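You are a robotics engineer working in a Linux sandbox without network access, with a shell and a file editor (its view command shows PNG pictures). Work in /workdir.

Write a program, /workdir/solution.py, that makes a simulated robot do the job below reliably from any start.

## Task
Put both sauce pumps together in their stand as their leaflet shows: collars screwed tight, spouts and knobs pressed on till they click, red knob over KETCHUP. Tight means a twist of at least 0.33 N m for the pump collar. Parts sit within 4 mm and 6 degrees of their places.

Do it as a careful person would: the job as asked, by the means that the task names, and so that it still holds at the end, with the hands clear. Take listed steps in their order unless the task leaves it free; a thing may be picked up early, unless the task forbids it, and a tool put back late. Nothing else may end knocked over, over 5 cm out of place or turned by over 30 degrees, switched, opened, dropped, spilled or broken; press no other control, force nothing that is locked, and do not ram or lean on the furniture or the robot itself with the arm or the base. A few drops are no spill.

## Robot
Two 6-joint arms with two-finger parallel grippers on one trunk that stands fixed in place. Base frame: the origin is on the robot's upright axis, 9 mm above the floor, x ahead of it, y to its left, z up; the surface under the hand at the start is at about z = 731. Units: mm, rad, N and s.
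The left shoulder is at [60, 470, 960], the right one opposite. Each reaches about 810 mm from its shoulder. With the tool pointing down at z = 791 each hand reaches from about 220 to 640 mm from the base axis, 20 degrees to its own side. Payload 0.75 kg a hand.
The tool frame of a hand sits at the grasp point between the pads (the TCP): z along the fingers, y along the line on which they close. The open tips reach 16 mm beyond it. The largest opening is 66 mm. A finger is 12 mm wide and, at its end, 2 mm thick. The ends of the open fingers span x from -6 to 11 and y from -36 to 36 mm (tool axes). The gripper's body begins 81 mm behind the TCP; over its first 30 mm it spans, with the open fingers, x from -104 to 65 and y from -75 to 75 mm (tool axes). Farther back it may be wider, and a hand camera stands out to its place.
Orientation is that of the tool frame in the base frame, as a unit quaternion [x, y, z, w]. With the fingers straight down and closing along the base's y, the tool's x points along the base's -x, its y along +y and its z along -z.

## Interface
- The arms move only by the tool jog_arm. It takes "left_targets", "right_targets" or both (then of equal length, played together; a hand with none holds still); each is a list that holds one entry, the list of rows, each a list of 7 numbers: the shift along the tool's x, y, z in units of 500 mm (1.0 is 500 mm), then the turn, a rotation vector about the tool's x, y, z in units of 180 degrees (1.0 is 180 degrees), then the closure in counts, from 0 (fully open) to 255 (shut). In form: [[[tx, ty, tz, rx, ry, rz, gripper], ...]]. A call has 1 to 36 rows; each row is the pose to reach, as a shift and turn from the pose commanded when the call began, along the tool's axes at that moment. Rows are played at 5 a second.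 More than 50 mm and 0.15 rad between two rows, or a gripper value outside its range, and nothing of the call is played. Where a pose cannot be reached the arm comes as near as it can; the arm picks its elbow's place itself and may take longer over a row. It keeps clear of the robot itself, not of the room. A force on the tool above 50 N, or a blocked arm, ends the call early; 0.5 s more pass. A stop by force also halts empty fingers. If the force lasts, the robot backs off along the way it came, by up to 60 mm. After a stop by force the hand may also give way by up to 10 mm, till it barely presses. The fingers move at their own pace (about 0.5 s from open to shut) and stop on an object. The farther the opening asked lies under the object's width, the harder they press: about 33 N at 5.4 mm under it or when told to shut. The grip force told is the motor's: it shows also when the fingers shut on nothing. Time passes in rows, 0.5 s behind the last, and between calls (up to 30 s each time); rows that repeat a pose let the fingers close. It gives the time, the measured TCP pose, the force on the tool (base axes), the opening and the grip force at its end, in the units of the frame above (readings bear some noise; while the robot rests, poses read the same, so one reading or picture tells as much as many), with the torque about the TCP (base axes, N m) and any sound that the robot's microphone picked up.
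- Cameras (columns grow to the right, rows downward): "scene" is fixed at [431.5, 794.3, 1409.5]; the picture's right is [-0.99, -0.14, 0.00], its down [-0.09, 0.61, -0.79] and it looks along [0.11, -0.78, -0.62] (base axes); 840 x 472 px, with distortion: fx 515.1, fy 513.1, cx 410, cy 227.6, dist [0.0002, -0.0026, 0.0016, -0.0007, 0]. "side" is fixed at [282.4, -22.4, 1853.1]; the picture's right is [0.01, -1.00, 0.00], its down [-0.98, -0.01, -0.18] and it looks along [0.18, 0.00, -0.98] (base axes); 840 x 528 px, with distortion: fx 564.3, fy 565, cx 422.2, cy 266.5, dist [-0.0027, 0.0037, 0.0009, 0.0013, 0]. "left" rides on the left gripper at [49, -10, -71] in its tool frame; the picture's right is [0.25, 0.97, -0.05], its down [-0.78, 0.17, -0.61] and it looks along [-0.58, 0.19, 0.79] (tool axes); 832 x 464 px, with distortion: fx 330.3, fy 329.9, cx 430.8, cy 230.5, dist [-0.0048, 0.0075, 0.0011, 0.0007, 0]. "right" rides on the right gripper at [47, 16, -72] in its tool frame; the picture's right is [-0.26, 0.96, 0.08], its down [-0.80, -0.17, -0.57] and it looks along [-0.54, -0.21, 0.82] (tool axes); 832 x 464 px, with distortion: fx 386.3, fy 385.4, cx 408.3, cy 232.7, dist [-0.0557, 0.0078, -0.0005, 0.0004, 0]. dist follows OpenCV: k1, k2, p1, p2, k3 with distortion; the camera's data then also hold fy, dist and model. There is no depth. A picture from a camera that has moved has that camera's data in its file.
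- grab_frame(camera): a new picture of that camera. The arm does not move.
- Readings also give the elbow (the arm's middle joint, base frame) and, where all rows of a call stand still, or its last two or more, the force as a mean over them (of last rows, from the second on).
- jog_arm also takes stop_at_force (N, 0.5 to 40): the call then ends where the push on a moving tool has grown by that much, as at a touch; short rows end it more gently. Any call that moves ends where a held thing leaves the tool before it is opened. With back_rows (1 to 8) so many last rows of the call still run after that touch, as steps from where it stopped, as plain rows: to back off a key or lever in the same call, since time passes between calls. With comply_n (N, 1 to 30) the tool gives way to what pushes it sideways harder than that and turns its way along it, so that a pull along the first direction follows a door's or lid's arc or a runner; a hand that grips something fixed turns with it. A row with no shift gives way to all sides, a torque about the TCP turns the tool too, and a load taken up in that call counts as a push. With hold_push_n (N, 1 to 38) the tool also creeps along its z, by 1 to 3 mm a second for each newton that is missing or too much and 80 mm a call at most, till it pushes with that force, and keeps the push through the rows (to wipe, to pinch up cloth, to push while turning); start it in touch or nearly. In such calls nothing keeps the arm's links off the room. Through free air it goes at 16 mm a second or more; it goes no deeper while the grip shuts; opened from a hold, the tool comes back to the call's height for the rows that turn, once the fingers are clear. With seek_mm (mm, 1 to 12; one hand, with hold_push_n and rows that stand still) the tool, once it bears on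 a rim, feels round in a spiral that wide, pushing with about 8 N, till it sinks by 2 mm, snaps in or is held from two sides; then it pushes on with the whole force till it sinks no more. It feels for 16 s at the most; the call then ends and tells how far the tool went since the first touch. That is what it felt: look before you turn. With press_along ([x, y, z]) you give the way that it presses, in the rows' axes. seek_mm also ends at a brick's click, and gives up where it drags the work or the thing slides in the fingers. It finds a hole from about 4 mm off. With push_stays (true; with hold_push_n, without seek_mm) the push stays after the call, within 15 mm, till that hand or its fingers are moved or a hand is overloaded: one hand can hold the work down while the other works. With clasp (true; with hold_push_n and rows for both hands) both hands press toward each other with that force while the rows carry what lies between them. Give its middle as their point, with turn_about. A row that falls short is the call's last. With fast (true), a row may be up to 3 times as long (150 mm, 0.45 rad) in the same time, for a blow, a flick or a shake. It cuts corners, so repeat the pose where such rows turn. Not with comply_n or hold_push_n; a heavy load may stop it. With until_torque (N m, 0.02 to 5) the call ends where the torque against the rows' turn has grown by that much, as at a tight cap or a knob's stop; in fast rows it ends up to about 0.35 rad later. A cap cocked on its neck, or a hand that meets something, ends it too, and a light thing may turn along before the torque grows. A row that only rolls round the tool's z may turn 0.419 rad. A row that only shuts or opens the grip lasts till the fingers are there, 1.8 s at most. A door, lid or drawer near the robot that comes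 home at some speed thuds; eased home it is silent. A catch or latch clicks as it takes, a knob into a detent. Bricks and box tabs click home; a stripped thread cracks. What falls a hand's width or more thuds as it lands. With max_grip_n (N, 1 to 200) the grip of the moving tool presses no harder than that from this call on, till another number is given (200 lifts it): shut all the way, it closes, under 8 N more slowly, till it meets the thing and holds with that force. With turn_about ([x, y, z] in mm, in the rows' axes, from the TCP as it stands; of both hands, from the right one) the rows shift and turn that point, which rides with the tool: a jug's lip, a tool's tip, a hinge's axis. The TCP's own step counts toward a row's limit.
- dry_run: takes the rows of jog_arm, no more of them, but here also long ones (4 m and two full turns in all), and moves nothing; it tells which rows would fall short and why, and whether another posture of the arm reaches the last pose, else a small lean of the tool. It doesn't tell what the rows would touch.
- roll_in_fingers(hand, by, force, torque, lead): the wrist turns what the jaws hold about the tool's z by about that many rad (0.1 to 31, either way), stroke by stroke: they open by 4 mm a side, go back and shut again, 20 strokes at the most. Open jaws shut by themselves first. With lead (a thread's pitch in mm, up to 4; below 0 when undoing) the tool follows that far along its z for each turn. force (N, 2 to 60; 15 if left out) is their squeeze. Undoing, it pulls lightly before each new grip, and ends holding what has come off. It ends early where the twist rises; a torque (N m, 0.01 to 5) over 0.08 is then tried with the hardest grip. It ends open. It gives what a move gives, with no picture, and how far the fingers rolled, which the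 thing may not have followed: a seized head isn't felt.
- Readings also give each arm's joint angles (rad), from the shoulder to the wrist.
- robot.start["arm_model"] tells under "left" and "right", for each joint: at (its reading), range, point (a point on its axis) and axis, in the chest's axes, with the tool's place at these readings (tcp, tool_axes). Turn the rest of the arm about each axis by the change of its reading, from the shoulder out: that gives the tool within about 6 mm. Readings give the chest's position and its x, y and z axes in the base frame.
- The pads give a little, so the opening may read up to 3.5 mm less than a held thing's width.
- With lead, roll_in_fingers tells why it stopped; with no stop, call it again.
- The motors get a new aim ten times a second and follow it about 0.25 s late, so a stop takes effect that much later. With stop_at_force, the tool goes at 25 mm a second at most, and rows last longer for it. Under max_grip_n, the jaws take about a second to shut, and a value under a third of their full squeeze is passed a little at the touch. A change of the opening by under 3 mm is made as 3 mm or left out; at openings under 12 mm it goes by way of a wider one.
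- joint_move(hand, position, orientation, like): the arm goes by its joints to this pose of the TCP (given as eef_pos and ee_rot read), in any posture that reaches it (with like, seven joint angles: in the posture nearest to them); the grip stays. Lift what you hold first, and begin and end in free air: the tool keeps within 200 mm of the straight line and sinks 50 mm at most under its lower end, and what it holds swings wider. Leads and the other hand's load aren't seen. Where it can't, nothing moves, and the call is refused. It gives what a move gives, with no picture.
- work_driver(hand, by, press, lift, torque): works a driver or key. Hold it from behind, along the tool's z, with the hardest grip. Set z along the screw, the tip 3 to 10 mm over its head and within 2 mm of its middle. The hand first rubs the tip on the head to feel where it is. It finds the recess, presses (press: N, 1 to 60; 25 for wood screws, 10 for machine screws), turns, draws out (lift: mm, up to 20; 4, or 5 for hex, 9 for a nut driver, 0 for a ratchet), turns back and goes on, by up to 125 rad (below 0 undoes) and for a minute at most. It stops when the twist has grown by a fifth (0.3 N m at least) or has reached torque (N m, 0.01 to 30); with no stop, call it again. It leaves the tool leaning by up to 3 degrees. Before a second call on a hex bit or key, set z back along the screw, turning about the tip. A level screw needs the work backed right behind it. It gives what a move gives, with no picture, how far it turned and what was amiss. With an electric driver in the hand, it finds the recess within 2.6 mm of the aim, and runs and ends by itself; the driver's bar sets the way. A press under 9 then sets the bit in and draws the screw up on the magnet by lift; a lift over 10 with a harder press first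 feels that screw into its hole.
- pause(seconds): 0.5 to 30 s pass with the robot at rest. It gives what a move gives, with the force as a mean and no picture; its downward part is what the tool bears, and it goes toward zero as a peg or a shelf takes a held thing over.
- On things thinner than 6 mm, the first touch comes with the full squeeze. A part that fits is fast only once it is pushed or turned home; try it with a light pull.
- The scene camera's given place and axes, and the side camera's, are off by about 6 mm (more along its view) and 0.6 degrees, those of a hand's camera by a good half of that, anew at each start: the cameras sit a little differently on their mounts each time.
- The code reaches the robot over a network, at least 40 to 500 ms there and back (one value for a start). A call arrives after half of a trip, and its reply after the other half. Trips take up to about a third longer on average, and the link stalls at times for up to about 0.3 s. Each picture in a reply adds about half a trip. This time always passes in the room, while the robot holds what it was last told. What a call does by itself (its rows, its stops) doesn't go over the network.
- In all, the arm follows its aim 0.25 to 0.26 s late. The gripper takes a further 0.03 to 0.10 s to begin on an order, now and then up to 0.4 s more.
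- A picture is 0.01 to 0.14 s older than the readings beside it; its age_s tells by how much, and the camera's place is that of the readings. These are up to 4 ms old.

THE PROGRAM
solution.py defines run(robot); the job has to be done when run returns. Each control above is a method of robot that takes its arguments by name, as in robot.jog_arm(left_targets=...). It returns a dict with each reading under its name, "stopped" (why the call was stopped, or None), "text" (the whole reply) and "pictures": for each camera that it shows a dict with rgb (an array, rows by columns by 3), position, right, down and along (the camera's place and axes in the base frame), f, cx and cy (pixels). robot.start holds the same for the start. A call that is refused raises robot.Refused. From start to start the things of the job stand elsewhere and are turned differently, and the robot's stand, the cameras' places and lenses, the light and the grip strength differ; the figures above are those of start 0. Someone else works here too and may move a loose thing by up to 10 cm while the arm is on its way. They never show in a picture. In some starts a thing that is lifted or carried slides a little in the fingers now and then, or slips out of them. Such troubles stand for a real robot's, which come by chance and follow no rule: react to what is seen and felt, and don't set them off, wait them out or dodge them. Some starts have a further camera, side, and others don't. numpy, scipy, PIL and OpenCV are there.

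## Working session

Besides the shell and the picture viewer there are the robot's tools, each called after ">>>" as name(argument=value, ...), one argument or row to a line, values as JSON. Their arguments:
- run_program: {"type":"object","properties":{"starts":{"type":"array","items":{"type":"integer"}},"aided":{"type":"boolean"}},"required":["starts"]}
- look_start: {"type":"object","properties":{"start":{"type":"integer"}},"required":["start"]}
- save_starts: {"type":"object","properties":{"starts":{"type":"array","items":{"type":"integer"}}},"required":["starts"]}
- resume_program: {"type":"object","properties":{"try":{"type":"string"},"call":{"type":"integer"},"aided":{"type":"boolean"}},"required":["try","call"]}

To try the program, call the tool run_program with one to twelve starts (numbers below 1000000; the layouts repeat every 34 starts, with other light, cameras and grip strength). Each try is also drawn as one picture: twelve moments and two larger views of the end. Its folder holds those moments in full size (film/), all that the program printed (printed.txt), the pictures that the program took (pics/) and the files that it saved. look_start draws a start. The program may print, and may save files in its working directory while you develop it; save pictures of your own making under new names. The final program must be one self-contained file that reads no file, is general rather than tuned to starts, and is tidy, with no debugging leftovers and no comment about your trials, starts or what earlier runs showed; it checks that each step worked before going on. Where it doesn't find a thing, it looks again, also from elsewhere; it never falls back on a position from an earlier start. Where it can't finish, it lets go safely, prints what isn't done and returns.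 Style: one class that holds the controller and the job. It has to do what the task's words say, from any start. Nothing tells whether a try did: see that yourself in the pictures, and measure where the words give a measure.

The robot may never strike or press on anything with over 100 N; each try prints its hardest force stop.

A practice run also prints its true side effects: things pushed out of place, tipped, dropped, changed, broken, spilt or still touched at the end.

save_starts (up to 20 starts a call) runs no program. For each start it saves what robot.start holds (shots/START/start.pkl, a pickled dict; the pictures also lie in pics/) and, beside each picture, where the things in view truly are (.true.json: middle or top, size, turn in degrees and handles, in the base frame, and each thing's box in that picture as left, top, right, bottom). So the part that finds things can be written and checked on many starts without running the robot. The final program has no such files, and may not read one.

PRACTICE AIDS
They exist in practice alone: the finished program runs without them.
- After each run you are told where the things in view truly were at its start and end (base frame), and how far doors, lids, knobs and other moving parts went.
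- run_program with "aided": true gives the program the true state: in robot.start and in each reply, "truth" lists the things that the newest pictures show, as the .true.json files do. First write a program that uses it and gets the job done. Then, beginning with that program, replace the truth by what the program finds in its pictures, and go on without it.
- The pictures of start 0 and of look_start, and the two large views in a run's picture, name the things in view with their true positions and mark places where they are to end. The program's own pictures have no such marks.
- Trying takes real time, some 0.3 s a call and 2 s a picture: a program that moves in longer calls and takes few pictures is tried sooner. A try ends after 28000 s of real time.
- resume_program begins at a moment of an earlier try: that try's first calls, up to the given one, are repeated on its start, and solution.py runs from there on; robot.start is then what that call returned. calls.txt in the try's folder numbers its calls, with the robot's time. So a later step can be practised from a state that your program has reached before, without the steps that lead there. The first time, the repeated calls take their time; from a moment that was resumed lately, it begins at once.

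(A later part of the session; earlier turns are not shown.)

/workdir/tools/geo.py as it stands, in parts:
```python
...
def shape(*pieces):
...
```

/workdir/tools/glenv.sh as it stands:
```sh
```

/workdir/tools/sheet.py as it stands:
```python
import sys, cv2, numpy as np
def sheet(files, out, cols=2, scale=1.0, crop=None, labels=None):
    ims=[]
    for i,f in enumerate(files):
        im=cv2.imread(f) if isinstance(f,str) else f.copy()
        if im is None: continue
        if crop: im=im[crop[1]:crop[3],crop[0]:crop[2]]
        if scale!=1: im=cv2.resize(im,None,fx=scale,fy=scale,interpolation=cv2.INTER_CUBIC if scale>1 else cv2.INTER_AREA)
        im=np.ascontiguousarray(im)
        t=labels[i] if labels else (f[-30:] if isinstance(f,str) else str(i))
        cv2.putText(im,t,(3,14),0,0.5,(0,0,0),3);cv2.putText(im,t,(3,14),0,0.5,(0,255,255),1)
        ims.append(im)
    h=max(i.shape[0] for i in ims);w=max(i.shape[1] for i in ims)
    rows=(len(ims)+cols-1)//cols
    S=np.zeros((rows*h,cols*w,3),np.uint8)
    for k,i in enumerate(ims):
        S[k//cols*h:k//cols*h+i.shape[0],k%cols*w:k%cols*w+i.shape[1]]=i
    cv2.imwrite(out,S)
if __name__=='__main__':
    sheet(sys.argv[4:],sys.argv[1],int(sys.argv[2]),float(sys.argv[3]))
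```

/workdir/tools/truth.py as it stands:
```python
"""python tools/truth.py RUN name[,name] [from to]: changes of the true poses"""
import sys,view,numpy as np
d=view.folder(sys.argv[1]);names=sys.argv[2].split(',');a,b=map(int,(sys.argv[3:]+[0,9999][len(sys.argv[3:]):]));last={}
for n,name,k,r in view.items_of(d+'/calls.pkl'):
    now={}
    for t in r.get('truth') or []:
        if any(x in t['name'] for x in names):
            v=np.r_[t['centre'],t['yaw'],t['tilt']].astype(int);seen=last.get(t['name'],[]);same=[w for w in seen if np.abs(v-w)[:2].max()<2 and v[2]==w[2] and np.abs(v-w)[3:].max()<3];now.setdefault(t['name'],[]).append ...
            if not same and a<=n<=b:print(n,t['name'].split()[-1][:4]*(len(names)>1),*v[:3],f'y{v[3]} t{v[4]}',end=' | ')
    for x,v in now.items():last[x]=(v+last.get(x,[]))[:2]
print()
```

View /workdir/v/a.png

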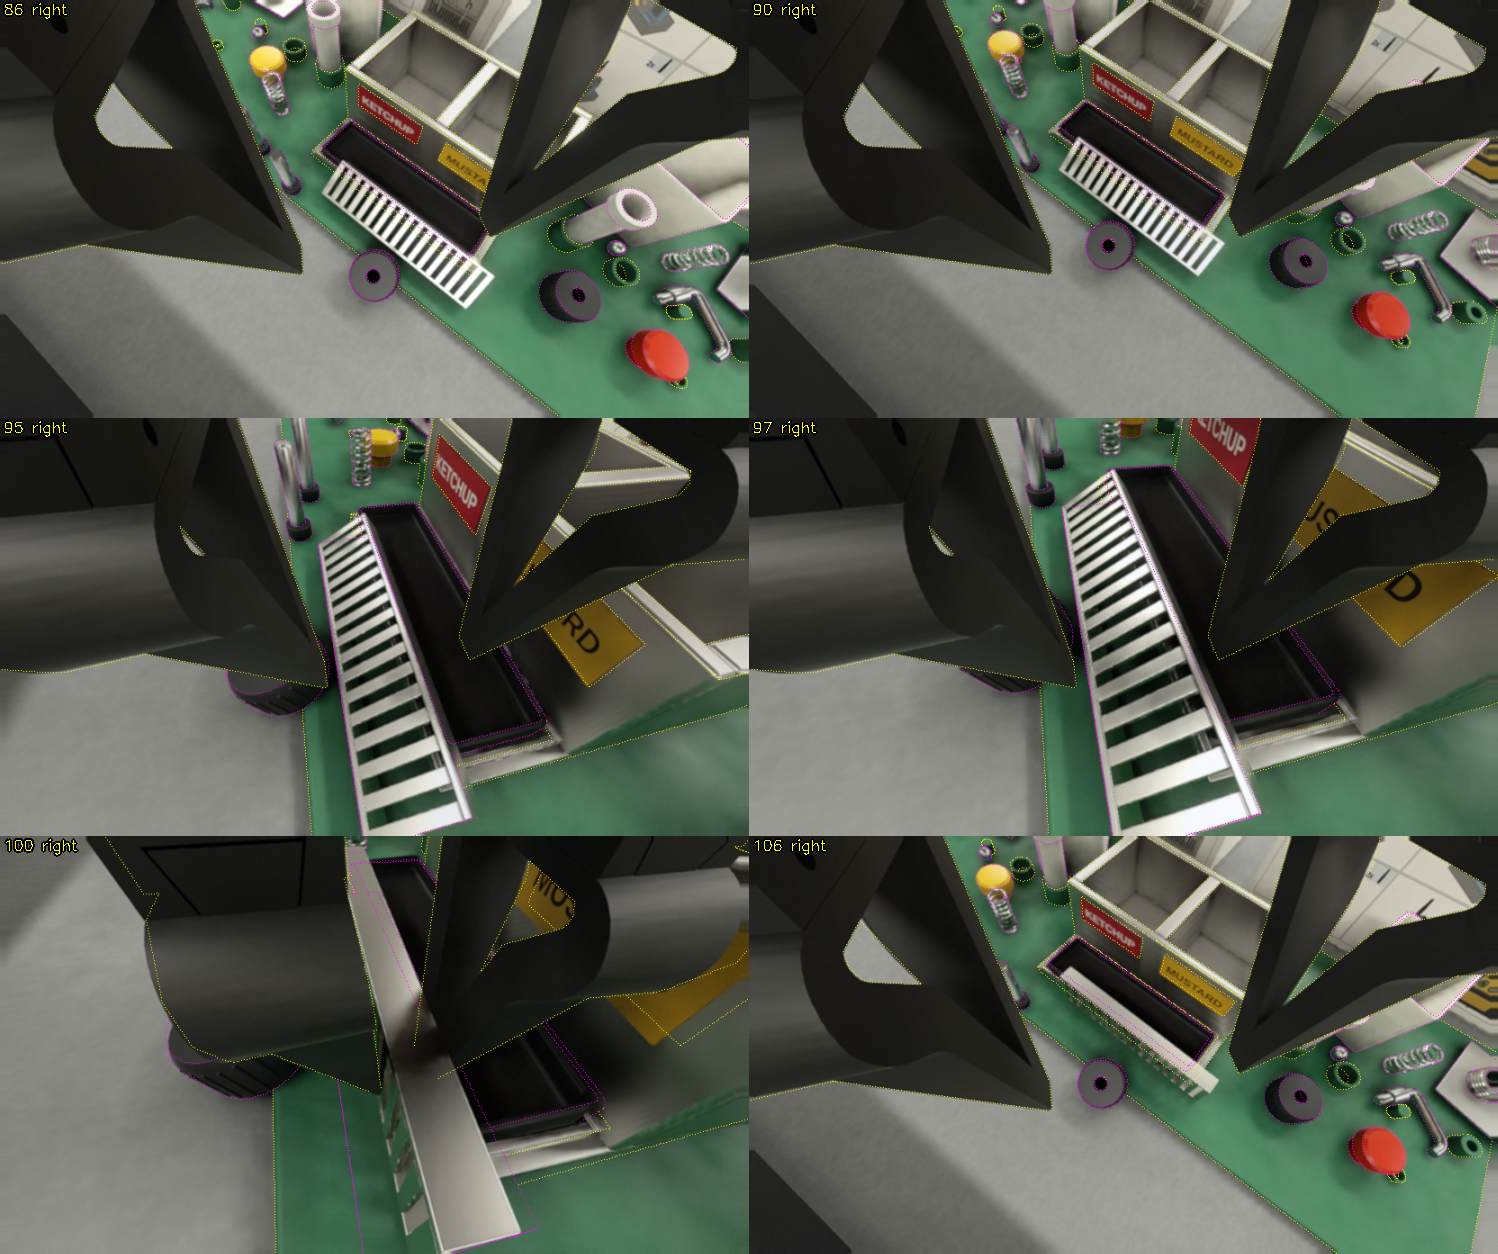

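```bash
cd /workdir && . tools/env.sh; ts_ 023_107 22 400 150 | grep -v "glide\|hop\|park\|xx [tci]\|recover\|redness" | sed -n 20,125p | cut -c1-140
```

```text
22 find ball#41 0.89 [410.4 223.1 749.9] tilt 0.0 yaw 5.0
22 find ball#42 0.75 [464. -535.9 749.9] tilt 0.0 yaw 5.0
22 real 2.3
22 put_in pan 0
22 pose_in pan [0. 0. -0.3 -56.9 245.8 -8.2] 0.8375838926174497
22 plan pan#23 arr(1, 4, 4) 4 -> {cost=12.14 arm=right grip=214 spot=None} 
22 pick R pan#23 214
24 look R stand 0.80 pan23:0.82
26 look R stand 0.90 pan23:0.92
29 open_to R 0.00 -> 1.9
31 look R stand 0.64 pan23:0.46 held [393.5 92.5 780.1] tilt 0.4 yaw 5.1
31 insert R pan#0
32 !! stopped: TEST DROP heard: thud
33 open_to R 12.74 -> 13.0
35 seek pan#23
37 look scene side stand 0.70 bar30:0.00 plu34:0.00 spr37:0.15 spr38:0.02 bal42:0.59
37 find plunger#34 0.70 [345.6 -84. 754.8] tilt 91.3 yaw -149.6 
37 find spring#37 0.33 [400.5 -33.3 747.9] tilt 6.0 yaw 60.4
39 look R stand 0.67 lid28:0.55 bar30:0.00 spo32:0.49 kno40:0.43 bal42:0.59
39 find pan#23 0.36 [392. -227.1 759.9] tilt 13.0 yaw 33.5
41 look R stand 0.71 bar30:0.00 spo32:0.57 plu34:0.58
41 find pan#23 0.61 [392.3 -225.6 750.2] tilt 16.4 yaw 32.8 
44 look L stand 0.46 pan23:0.17 gra24:0.48 jar26:0.19 lid28:0.32 bar30:0.04 plu34:0.21 spr37:0.55 spr38:0.35
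44 find pan#23 0.54 [388.7 -232.2 755.1] tilt 18.2 yaw 34.7 
44 find pan#23 0.58 [389.3 -230.6 757. ] tilt 18.2 yaw 35.0 
44 pose_in pan [-5.2 17.7 29.8 -90.9 -77.7 0.7] 0.5792079207920792
44 seek jar#26
46 look scene side stand 0.73 pan23:0.45 bar30:0.00 plu34:0.31 spr37:0.27 spr38:0.39 bal42:0.59
48 look R stand 0.69 spo32:0.30 spr38:0.57
48 find jar#26 0.87 [642.1 -326.9 747.7] tilt 0.0 yaw 59.3
48 seek barrel#30
50 look scene side stand 0.75 pan23:0.66 lid28:0.55 spo32:0.43 plu34:0.39 spr37:0.27 spr38:0.47
52 look R stand 0.72 pan23:0.56 jar26:0.42 spo32:0.54 plu34:0.54
52 look_round right
54 look R stand 0.74 pan23:0.40 spo32:0.55 plu34:0.59
56 look R stand 0.79 pan23:0.07
58 look R stand 0.83 pan23:0.47
60 look R stand 0.81 jar26:0.59
62 look R stand 0.74
62 look_round left
64 look L stand 0.73 pan23:0.26 bar29:0.32 spo32:0.00 plu34:0.51
66 look L stand 0.82 spo31:0.57 plu34:0.38 spr37:0.58
68 look L stand 0.82
70 look L stand 0.83
72 look L stand 0.74 pan23:0.70 plu34:0.16 spr37:0.43
72 find plunger#34 0.30 [355.2 -85.3 747. ] tilt 86.4 yaw 18.4 
72 seek spout#32
74 look scene side stand 0.74 pan23:0.68 spr37:0.35 spr38:0.45 kno40:0.56
76 look R stand 0.80 sta1:0.53 pan23:0.52
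76 find spout#32 0.62 [542.6 -528.5 759.3] tilt 92.0 yaw -81.6 
76 plan pan#23 arr(1, 4, 4) 6 -> {cost=6.61 arm=right grip=185 spot=None} 
76 pick R pan#23 185
78 look R stand 0.54 sta1:0.58 pan23:0.55
80 look R stand 0.46 sta1:0.47 pan23:0.50
81 xx approach RuntimeError('the way to the pan is blocked')
81 xx pick RuntimeError('the way to the pan is blocked')
82 pose_in pan [-2.4 16.8 29.3 -91.1 -78.4 0.2] 0.49606299212598426
82 plan pan#23 arr(1, 4, 4) 8 -> {cost=7.08 arm=right grip=184 spot=None} 
82 pick R pan#23 184
84 look R stand 0.35 sta1:0.37 pan23:0.32
84 refit pan#23 0.54 [395.3 -237.6 752.7] tilt 14.2 yaw 35.3
84 xx approach RuntimeError('the pan has moved')
84 xx pick RuntimeError('the pan has moved')
84 pose_in pan [1.2 14.3 30.2 -85.2 -85.7 -3.3] 0.5360824742268041
84 plan pan#23 arr(1, 4, 4) 10 -> {cost=7.08 arm=right grip=187 spot=None} 
84 pick R pan#23 187
86 look R stand 0.39 sta1:0.44 pan23:0.28
88 look R stand 0.33 sta1:0.41 pan23:0.25
92 xx approach RuntimeError('the way to the pan is blocked')
92 xx pick RuntimeError('the way to the pan is blocked')
93 pose_in pan [1.2 14.3 30.2 -85.2 -85.7 4.3] 0.248
93 plan grate#24 arr(6, 4, 4) 4 -> {cost=3.83 arm=right grip=154 spot=None}
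93 pick R grate#24 154
95 look R stand 0.68 pan23:0.02 gra24:1.00 jar26:0.52 plu34:0.50
95 find pan#23 0.32 [390.7 -224.3 750.6] tilt 18.3 yaw -143.0
97 look R stand 0.68 pan23:0.08 gra24:1.00 jar26:0.56
97 find pan#23 0.30 [392.1 -235.9 758.1] tilt 20.8 yaw 35.7
99 open_to R 0.00 -> 41.8
101 look R stand 0.65 pan23:0.02 gra24:0.78 plu34:0.53 held [444.2 -415.3 779.9] tilt 0.2 yaw -175.7
101 set_down R arr(6, 4, 4)
102 !! stopped: TEST DROP
102 xx set_down RuntimeError('the R arm was stopped: TEST DROP')
103 open_to R 52.65 -> 52.9
105 pose_in pan [1.2 14.3 30.2 -85.3 -85.7 4.3] 0
105 plan collar#36 arr(39, 4, 4) 4 -> {cost=1.15 arm=right grip=34 spot=None}
105 pick R collar#36 34
107 look R stand 0.68 sta1:0.57 pan23:0.03 col36:0.85
109 look R stand 0.61 sta1:0.24 pan23:0.22 lid28:0.53 col36:0.84 kno40:0.53
111 open_to R 0.00 -> 47.5
113 look R stand 0.64 sta1:0.36 pan23:0.14 col36:0.98 held [499.1 -351.6 781.9] tilt 1.0 yaw 37.2
113 set_down R arr(39, 4, 4)
115 look R stand 0.68 sta1:0.47 pan23:0.13 col36:0.95 held [326.4 -377.3 763.4] tilt 0.4 yaw 19.7
117 open_to R 65.57 -> 65.3
119 look R stand 0.60 sta1:0.47 pan23:0.10 lid28:0.55 col36:0.67 spr38:0.55
119 pose_in pan [1.2 14.3 30.2 -85.3 -85.7 4.3] 0
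119 plan pan#23 arr(1, 4, 4) 12 -> {cost=7.27 arm=right grip=217 spot=None} 
119 pick R pan#23 217
121 look R stand 0.53 sta1:0.38 pan23:0.38 spo32:0.56
123 look R stand 0.43 sta1:0.23 pan23:0.22 spo32:0.56
127 xx approach RuntimeError('the way to the pan is blocked')
127 xx pick RuntimeError('the way to the pan is blocked')
128 pose_in pan [1.2 13.9 30.8 -85.2 -85.6 4.3] 0.21875
128 plan pan#23 arr(1, 4, 4) 14 -> {cost=6.79 arm=right grip=185 spot=None} 
128 pick R pan#23 185
131 look R stand 0.24 sta1:0.18 pan23:0.34
131 find stand#1 0.32 [567.1 -137.8 757.3] tilt 4.2 yaw 4.2
```

```bash
cd /workdir && . tools/env.sh; python tools/view.py 023_107 41,54,78,80,84,119 mode=o cols=2 scale=.9
```

```text
(no output)
```

View /workdir/v/a.png

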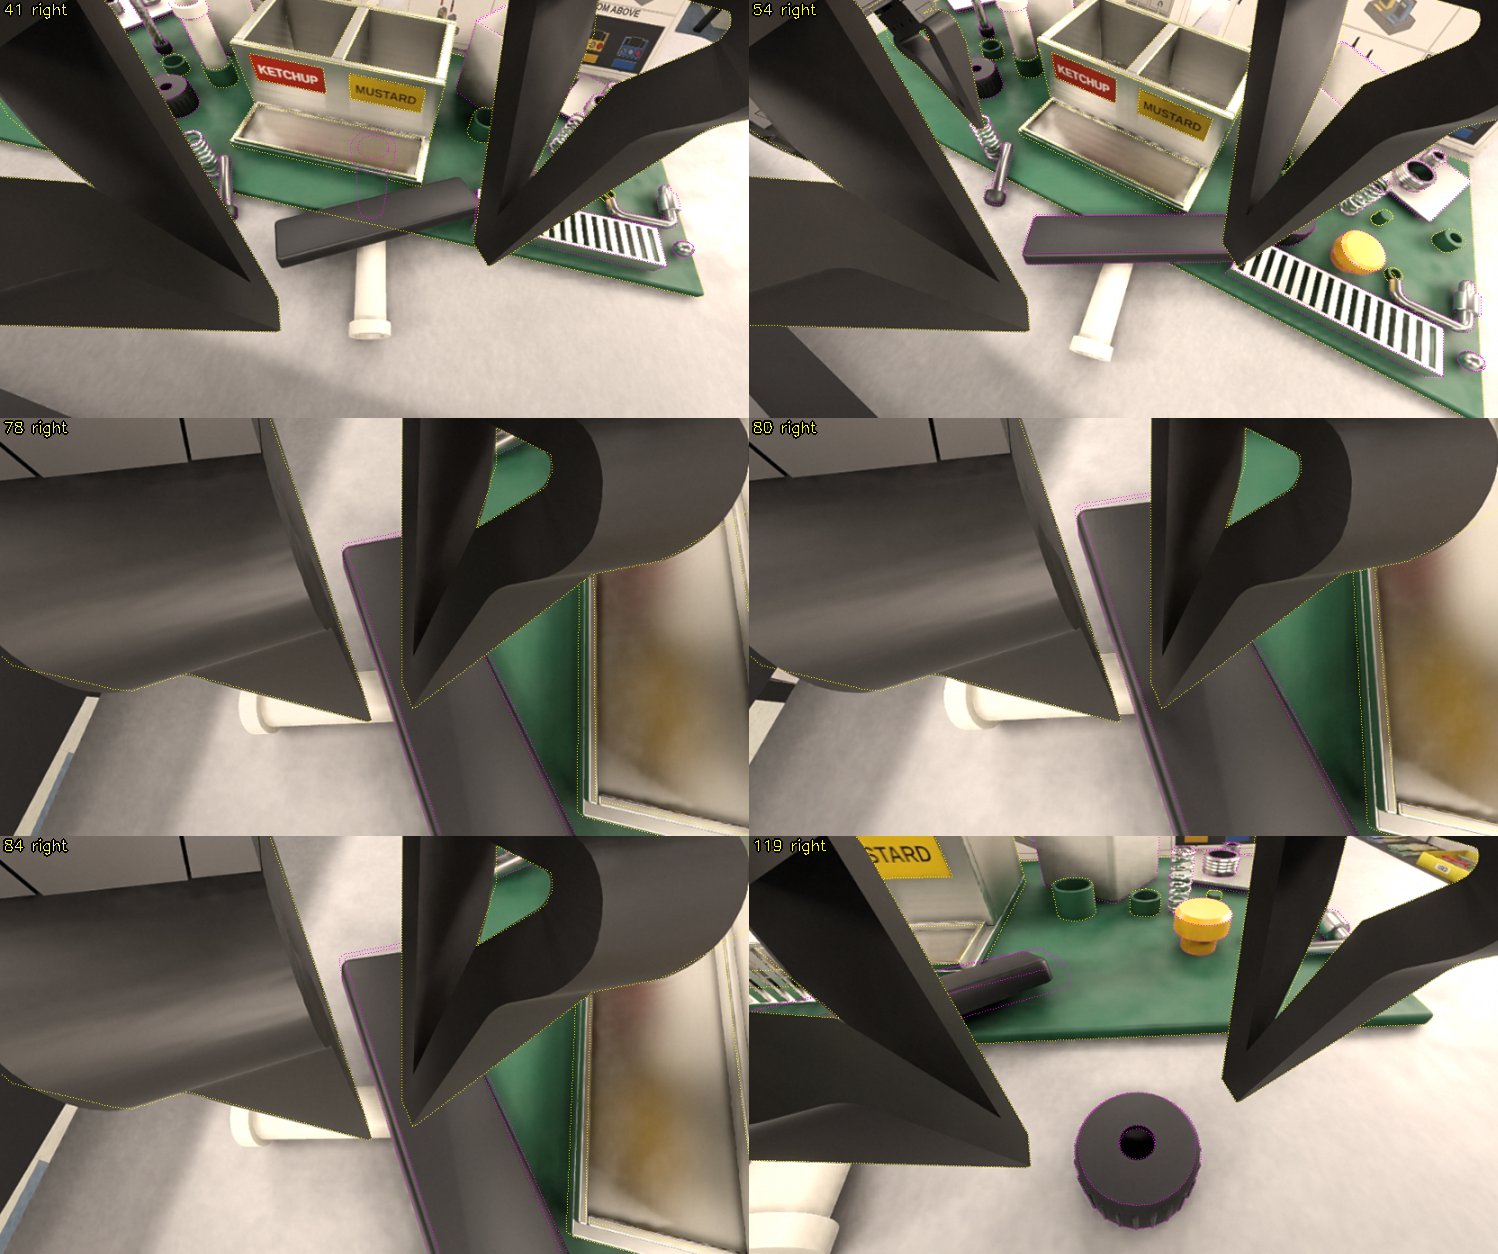

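```bash
cd /workdir && . tools/env.sh; for r in 109 110 113; do echo == $r; ts_ 023_$r 23 400 150 | grep  "DROP\|find \(gra\|jar\|pan\)\|pose_in\|put_in\|xx fetch\|xx check\|xx pick" | awk '!s[$2$3$4 int($1/25)]++' | cut -c1-110 | head -32; done
```

```text
== 109
35 !! stopped: TEST DROP
35 xx glide RuntimeError('the L arm was stopped: TEST DROP')
35 xx close_in RuntimeError('the L arm was stopped: TEST DROP')
35 xx insert RuntimeError('the L arm was stopped: TEST DROP')
52 find pan#23 0.32 [507.4 8. 767. ] tilt 9.3 yaw -2.5
54 find pan#23 0.66 [495.2 0.9 765.6] tilt 7.1 yaw 0.2 
54 find pan#23 0.68 [495.3 -1.9 765.8] tilt 6.4 yaw 1.5 
54 pose_in pan [-3.3 5.4 -2.3 -3.2 15.2 5.7] 0.6778846153846154
97 pose_in pan [0.2 0.2 -0.8 0.1 0.2 -0.7] 0.7456140350877193
97 put_in grate 0
97 pose_in grate [-0.2 -0.1 0.7 -48.7 -278.1 -9.3] 0.8333333333333334
106 !! stopped: TEST DROP
106 xx glide RuntimeError('the R arm was stopped: TEST DROP')
106 xx pick RuntimeError('the R arm was stopped: TEST DROP')
113 find grate#24 0.81 [468.5 -280.8 752.5] tilt 0.0 yaw 4.4 
113 pose_in grate [-0.2 -0. 1. -49.3 -279.2 -9.4] 0.8053097345132744
127 !! stopped: TEST DROP
127 xx glide RuntimeError('the R arm was stopped: TEST DROP')
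127 xx close_in RuntimeError('the R arm was stopped: TEST DROP')
127 xx insert RuntimeError('the R arm was stopped: TEST DROP')
134 find grate#24 0.56 [509.7 -9.3 757.8] tilt 6.8 yaw -176.8
137 find grate#24 0.52 [502.9 -9.9 766.3] tilt 3.8 yaw -177.3 
137 pose_in grate [-4. -1.7 -0.6 3.6 5.6 4. ] 0.5202312138728323
151 find grate#24 0.64 [502.2 -17.7 767.8] tilt 3.3 yaw -176.9 
151 pose_in grate [-3.7 -1.3 -0.3 2.3 -2.8 5.5] 0.6395348837209303
155 find grate#24 0.55 [511.8 -17.9 762. ] tilt 8.1 yaw -178.1 
157 find grate#24 0.62 [502.4 -17.7 767.6] tilt 3.4 yaw -176.9 
165 find grate#24 0.58 [510.3 -22.5 756.6] tilt 6.6 yaw 3.6
167 pose_in grate [-4.8 -3.2 -0.6 4. -7. 1.7] 0.6436170212765957
181 find grate#24 0.66 [509.3 -17. 756. ] tilt 5.3 yaw 4.1
183 find grate#24 0.65 [502.2 -17.3 768. ] tilt 3.7 yaw 2.9 
183 pose_in grate [-3.8 -1.9 -0.5 2.4 -2.4 5.5] 0.6529411764705882
== 110
37 !! stopped: TEST DROP
37 xx glide RuntimeError('the L arm was stopped: TEST DROP')
37 xx close_in RuntimeError('the L arm was stopped: TEST DROP')
37 xx insert RuntimeError('the L arm was stopped: TEST DROP')
44 find jar#26 0.31 [685.3 10.6 795.5] tilt 90.7 yaw -96.4
48 find jar#26 0.30 [694.3 37.6 806.8] tilt 99.0 yaw -93.3
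48 find jar#26 0.32 [628.9 69.5 797.2] tilt 87.1 yaw 78.5
48 find jar#26 0.41 [651.8 27.6 801.4] tilt 89.6 yaw -5.1
51 find jar#26 0.46 [642.5 20.4 750.7] tilt 0.0 yaw 83.8
51 pose_in jar [-0. 0. 89. 35.2 -10.2 -8.2] 0.463768115942029
55 find jar#26 0.39 [633.3 16.9 752.5] tilt 2.9 yaw -1.6
57 find jar#26 0.44 [632.6 86.7 796.6] tilt 92.3 yaw -4.1
57 find jar#26 0.47 [631.6 67. 799.1] tilt 87.0 yaw 85.4
57 pose_in jar [71.2 62.4 -70.2 14.7 -38.1 -29.2] 0.4714285714285714
61 find jar#26 0.36 [644.7 11.2 761.4] tilt 11.5 yaw -11.9
63 find jar#26 0.37 [626.5 80.1 803. ] tilt 92.6 yaw 83.9
63 find jar#26 0.45 [626.1 70.8 797.6] tilt 85.9 yaw -16.7
63 pose_in jar [88.5 -0.5 -2.7 2.4 -32.2 -28.1] 0.4631578947368421
67 pose_in jar [0. 0. -2.3 16.1 -11. -8.2] 0.475
71 find jar#26 0.31 [680.1 12. 821.8] tilt 108.0 yaw -94.4
74 find jar#26 0.51 [695.3 61.8 763.4] tilt 17.0 yaw 75.6
74 find jar#26 0.43 [667.5 18.8 812.9] tilt 104.3 yaw -95.1
74 find jar#26 0.38 [665.9 20.3 813.2] tilt 104.3 yaw -95.1
76 find jar#26 0.37 [644.5 -7.3 756.5] tilt 6.6 yaw -7.5
78 find jar#26 0.47 [642.6 92.6 805.3] tilt 95.7 yaw -0.2
78 find jar#26 0.34 [621.6 61.7 799. ] tilt 88.5 yaw 86.1
78 pose_in jar [71.2 64.7 -69. 6.7 -44.8 -31.7] 0.33707865168539325
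82 find jar#26 0.33 [651.8 26.2 800.7] tilt 88.4 yaw -6.2
86 find jar#26 0.51 [658.5 -15. 751.1] tilt 0.0 yaw 176.4
86 pose_in jar [0. -0. 1.6 55.5 -45.7 -8.2] 0.5076923076923077
90 find grate#24 0.66 [424.7 -256.2 749.8] tilt 5.4 yaw 166.1
92 find grate#24 0.73 [417.5 -258.2 750.9] tilt 0.0 yaw 165.6 
== 113
59 pose_in pan [0.4 0.8 0.2 0.1 0.4 0.6] 0.9081081081081082
59 put_in grate 0
59 pose_in grate [-0.1 -14.7 2.6 -83.7 -75.5 -17.8] 0.7489711934156379
62 find grate#24 0.61 [330.9 -61. 743.9] tilt 2.8 yaw 4.1
62 xx pick RuntimeError('the grate has moved')
62 pose_in grate [-2.5 1.2 0.2 -151. -43.6 -19.6] 0.6078431372549019
85 !! stopped: TEST DROP
85 xx glide RuntimeError('the R arm was stopped: TEST DROP')
85 xx insert RuntimeError('the R arm was stopped: TEST DROP')
92 find grate#24 0.59 [476. 46. 772.6] tilt 14.6 yaw 5.7
95 find grate#24 0.63 [468.4 38.5 768.9] tilt 3.8 yaw 2.7 
95 pose_in grate [3.5 -0.1 -1.6 -0.9 48.6 7.1] 0.632183908045977
103 find grate#24 0.55 [484.1 42.1 765.1] tilt 15.1 yaw -176.8
108 find grate#24 0.63 [469.7 38.3 767.6] tilt 4.0 yaw -176.9 
108 pose_in grate [3.5 -1.2 -1.1 0.3 48.3 5.8] 0.6258503401360545
112 find jar#26 0.52 [640.6 187.1 760.4] tilt 13.0 yaw 78.0
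115 find jar#26 0.49 [639.4 234.6 753.6] tilt 4.4 yaw 169.4
115 find jar#26 0.83 [610.5 189. 750.7] tilt 0.0 yaw 165.4
123 find grate#24 0.53 [478.3 39. 755.7] tilt 10.2 yaw 1.7 
129 find grate#24 0.51 [481.9 38.5 763.8] tilt 3.1 yaw -0.3 
129 find grate#24 0.62 [469.6 38.6 767.6] tilt 4.1 yaw 3.1 
129 pose_in grate [3.7 -0.5 -1. 0.4 48.4 5.8] 0.6190476190476191
133 find jar#26 0.81 [612.3 189. 750.6] tilt 0.0 yaw 165.0
144 find grate#24 0.55 [476.7 30.6 755.8] tilt 6.8 yaw -177.9 
147 find grate#24 0.64 [470.4 31.5 766.6] tilt 4.4 yaw -176.6 
147 pose_in grate [3.9 -1.1 -0.7 0.4 40.7 4.9] 0.6381578947368421
169 pose_in grate [3.4 -0. -1.5 -0.8 43.9 6. ] 0.5588235294117647
183 pose_in grate [3.4 -0.2 -1.5 -0.2 43.7 5.8] None
187 find grate#24 0.59 [484.6 45. 770. ] tilt 15.7 yaw 3.9
193 find grate#24 0.70 [469.6 39.3 767.2] tilt 4.1 yaw 3.0 
211 find grate#24 0.63 [481.9 40.7 755.2] tilt 13.6 yaw -178.3 
213 find grate#24 0.74 [470. 39.6 766.5] tilt 4.2 yaw -176.8 
```

```bash
cd /workdir && . tools/env.sh; python tools/view.py 023_110 44,46,51,55 mode=rl zoom=610,30,820 r=110 cols=4 px=370 && cp v/a.png v/b.png;  python tools/view.py 023_109 134,137 mode=r zoom=503,-17,770 r=120 cols=4 px=370 && cp v/a.png v/c.png; python tools/view.py 023_113 92,95 mode=r zoom=470,30,770 r=130 cols=4 px=370; python -c "
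import cv2,numpy as np
a,b,c=(cv2.imread(f'v/{n}.png') for n in 'abc');x=np.hstack([c,a]);w=min(x.shape[1],b.shape[1]);cv2.imwrite('v/a.png',np.vstack([b[:,:w],x[:,:w]]))"
```

```text
(no output)
```

View /workdir/v/a.png

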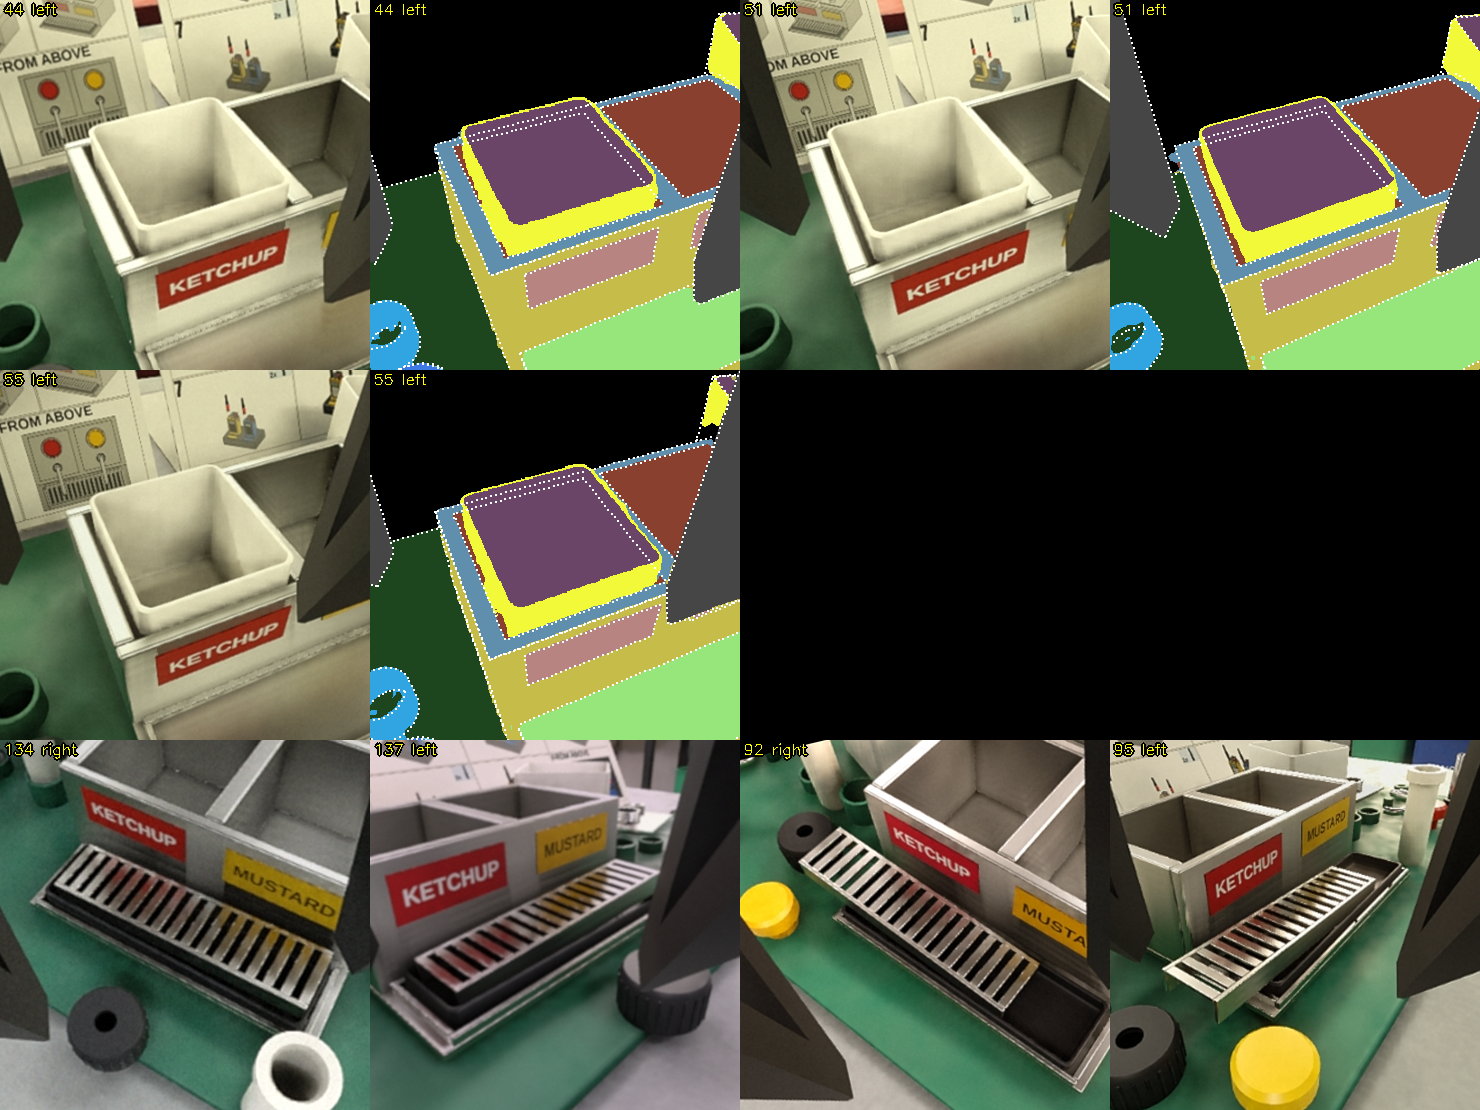

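```bash
cd /workdir && . tools/env.sh; python tools/truth.py 023_109 pan 95 140 | tail -8 | cut -c1-150; python tools/truth.py 023_113 pan 58 96 | tail -5 | cut -c1-150; grep -n "grate" tools/render.py tools/synth.py | head -20; ts_ 023_109 97 106 | head -20; python tools/view.py 023_109 99-104 mode=r zoom=grate r=60 cols=2 px=700
```

```text
86  471 -4 769 y-86 t12 | 87  472 -4 763 y-86 t0 | 
tools/render.py:36: 'grate':[rbox(a,a+2.5,-94.5,94.5,0,16,STEEL,.4) for a in(-21.5,19)]+[rbox(-19,19,y-3.5,y+3.5,13.5,16,STEEL,.4) for y in np.linspace(-91,91,15)],
tools/synth.py:15:HOME=dict(pan=(-135,230),grate=(-135,-230),jar=(75,180),lid=(75,305),barrel=(-19.7,175.2),ball=(-81.8,325.4),spring=(-19.7,305.3),plunger=(-19.7,240.3),collar=(-75,180),knob=(-75,250),spout=(-11.6,375.5))
tools/synth.py:18:    if k in('pan','grate'):return pose(about(Z,G(0,.008)),(TRAY_X+G(0,.8),G(0,1.5),8.2 if k=='pan' else 11.5))
tools/synth.py:24:    elif odd and P(.2 if k not in('jar','lid','pan','grate') else .05):R=about(Y,np.pi if P(.3) or k in('lid','pan','grate') else np.pi/2-(.44 if k=='knob' else -.07 if k=='plunger' else 0))
tools/synth.py:26:    T=pose(about(Z,G(0,.25) if k in('pan','grate') and P(.8) else Un(0,6.28))@R);T[:2,3]=xy-apply(T,MESHES[k].middle)[:2];T[2,3]=-apply(T,MESHES[k].V)[:,2].min()-8.2*(xy[0]<-195 or abs(xy[1])>425);return T
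tools/synth.py:39:        sg=rng.choice([-1,1]);o=dict(pan=[((0,G(0,30),9),53,X),((sg*25,G(0,30),10),3,X)],grate=[((0,G(0,30),13),43,X),((0,13*rng.integers(-2,3),14),7,Y)],jar=[((sg*49,G(0,15),80),2.4,X),((G(0,15),sg*44,80),2.4,Y)],
tools/synth.py:51:ORDER=[('pan',1),('grate',-1)]+[(k,s) for k in 'jar lid barrel ball spring plunger collar knob spout'.split() for s in(1,-1)]
tools/synth.py:55:    order=[(k,s if k in('pan','grate') else s*fl) for k,s in ORDER];stage=0 if P(.12) else rng.integers(0,21);parts=[]
tools/synth.py:73:    for k in rng.choice(['spout','spout','spring','spring','plunger','plunger','ball','knob','grate'],16)[:16*bool(SMALL)]:
tools/synth.py:78:                if abs(T[2,2])<.5 or k in('ball','grate'):break
97 look L R stand 0.73 pan23:0.75 spr37:0.04 spr38:0.11
97 find spring#38 0.43 [656.8 -421.7 766.4] tilt 109.5 yaw 110.7
97 pose_in pan [0.2 0.2 -0.8 0.1 0.2 -0.7] 0.7456140350877193
97 real 6.5
97 put_in grate 0
97 pose_in grate [-0.2 -0.1 0.7 -48.7 -278.1 -9.3] 0.8333333333333334
97 plan grate#24 arr(1, 4, 4) 4 -> {cost=3.91 arm=right grip=238 spot=None} 
97 pick R grate#24 238
97 park left
100 look R stand 0.82 gra24:0.99 jar25:0.46
101 glide R [468. -277.6 792.9] t0 a11 err [0.7 0.6 0.1] F [0.9 0.7 1.7] w 50.1
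102 look R stand 0.76 sta1:0.54 gra24:1.00
103 glide R [468.1 -277.5 776.8] t0 a107 err [1.2 0.4 0.1] F [1.9 -0.1 1.3] w 50.1
104 glide R [468.1 -277.5 776.8] t0 a107 err [-0.2 0.1 -0. ] F [5.7 2.3 -2.6] w 50.1
105 open_to R 0.00 -> 39.4
106 !! stopped: TEST DROP
106 xx glide RuntimeError('the R arm was stopped: TEST DROP')
106 xx pick RuntimeError('the R arm was stopped: TEST DROP')
106 recover
```

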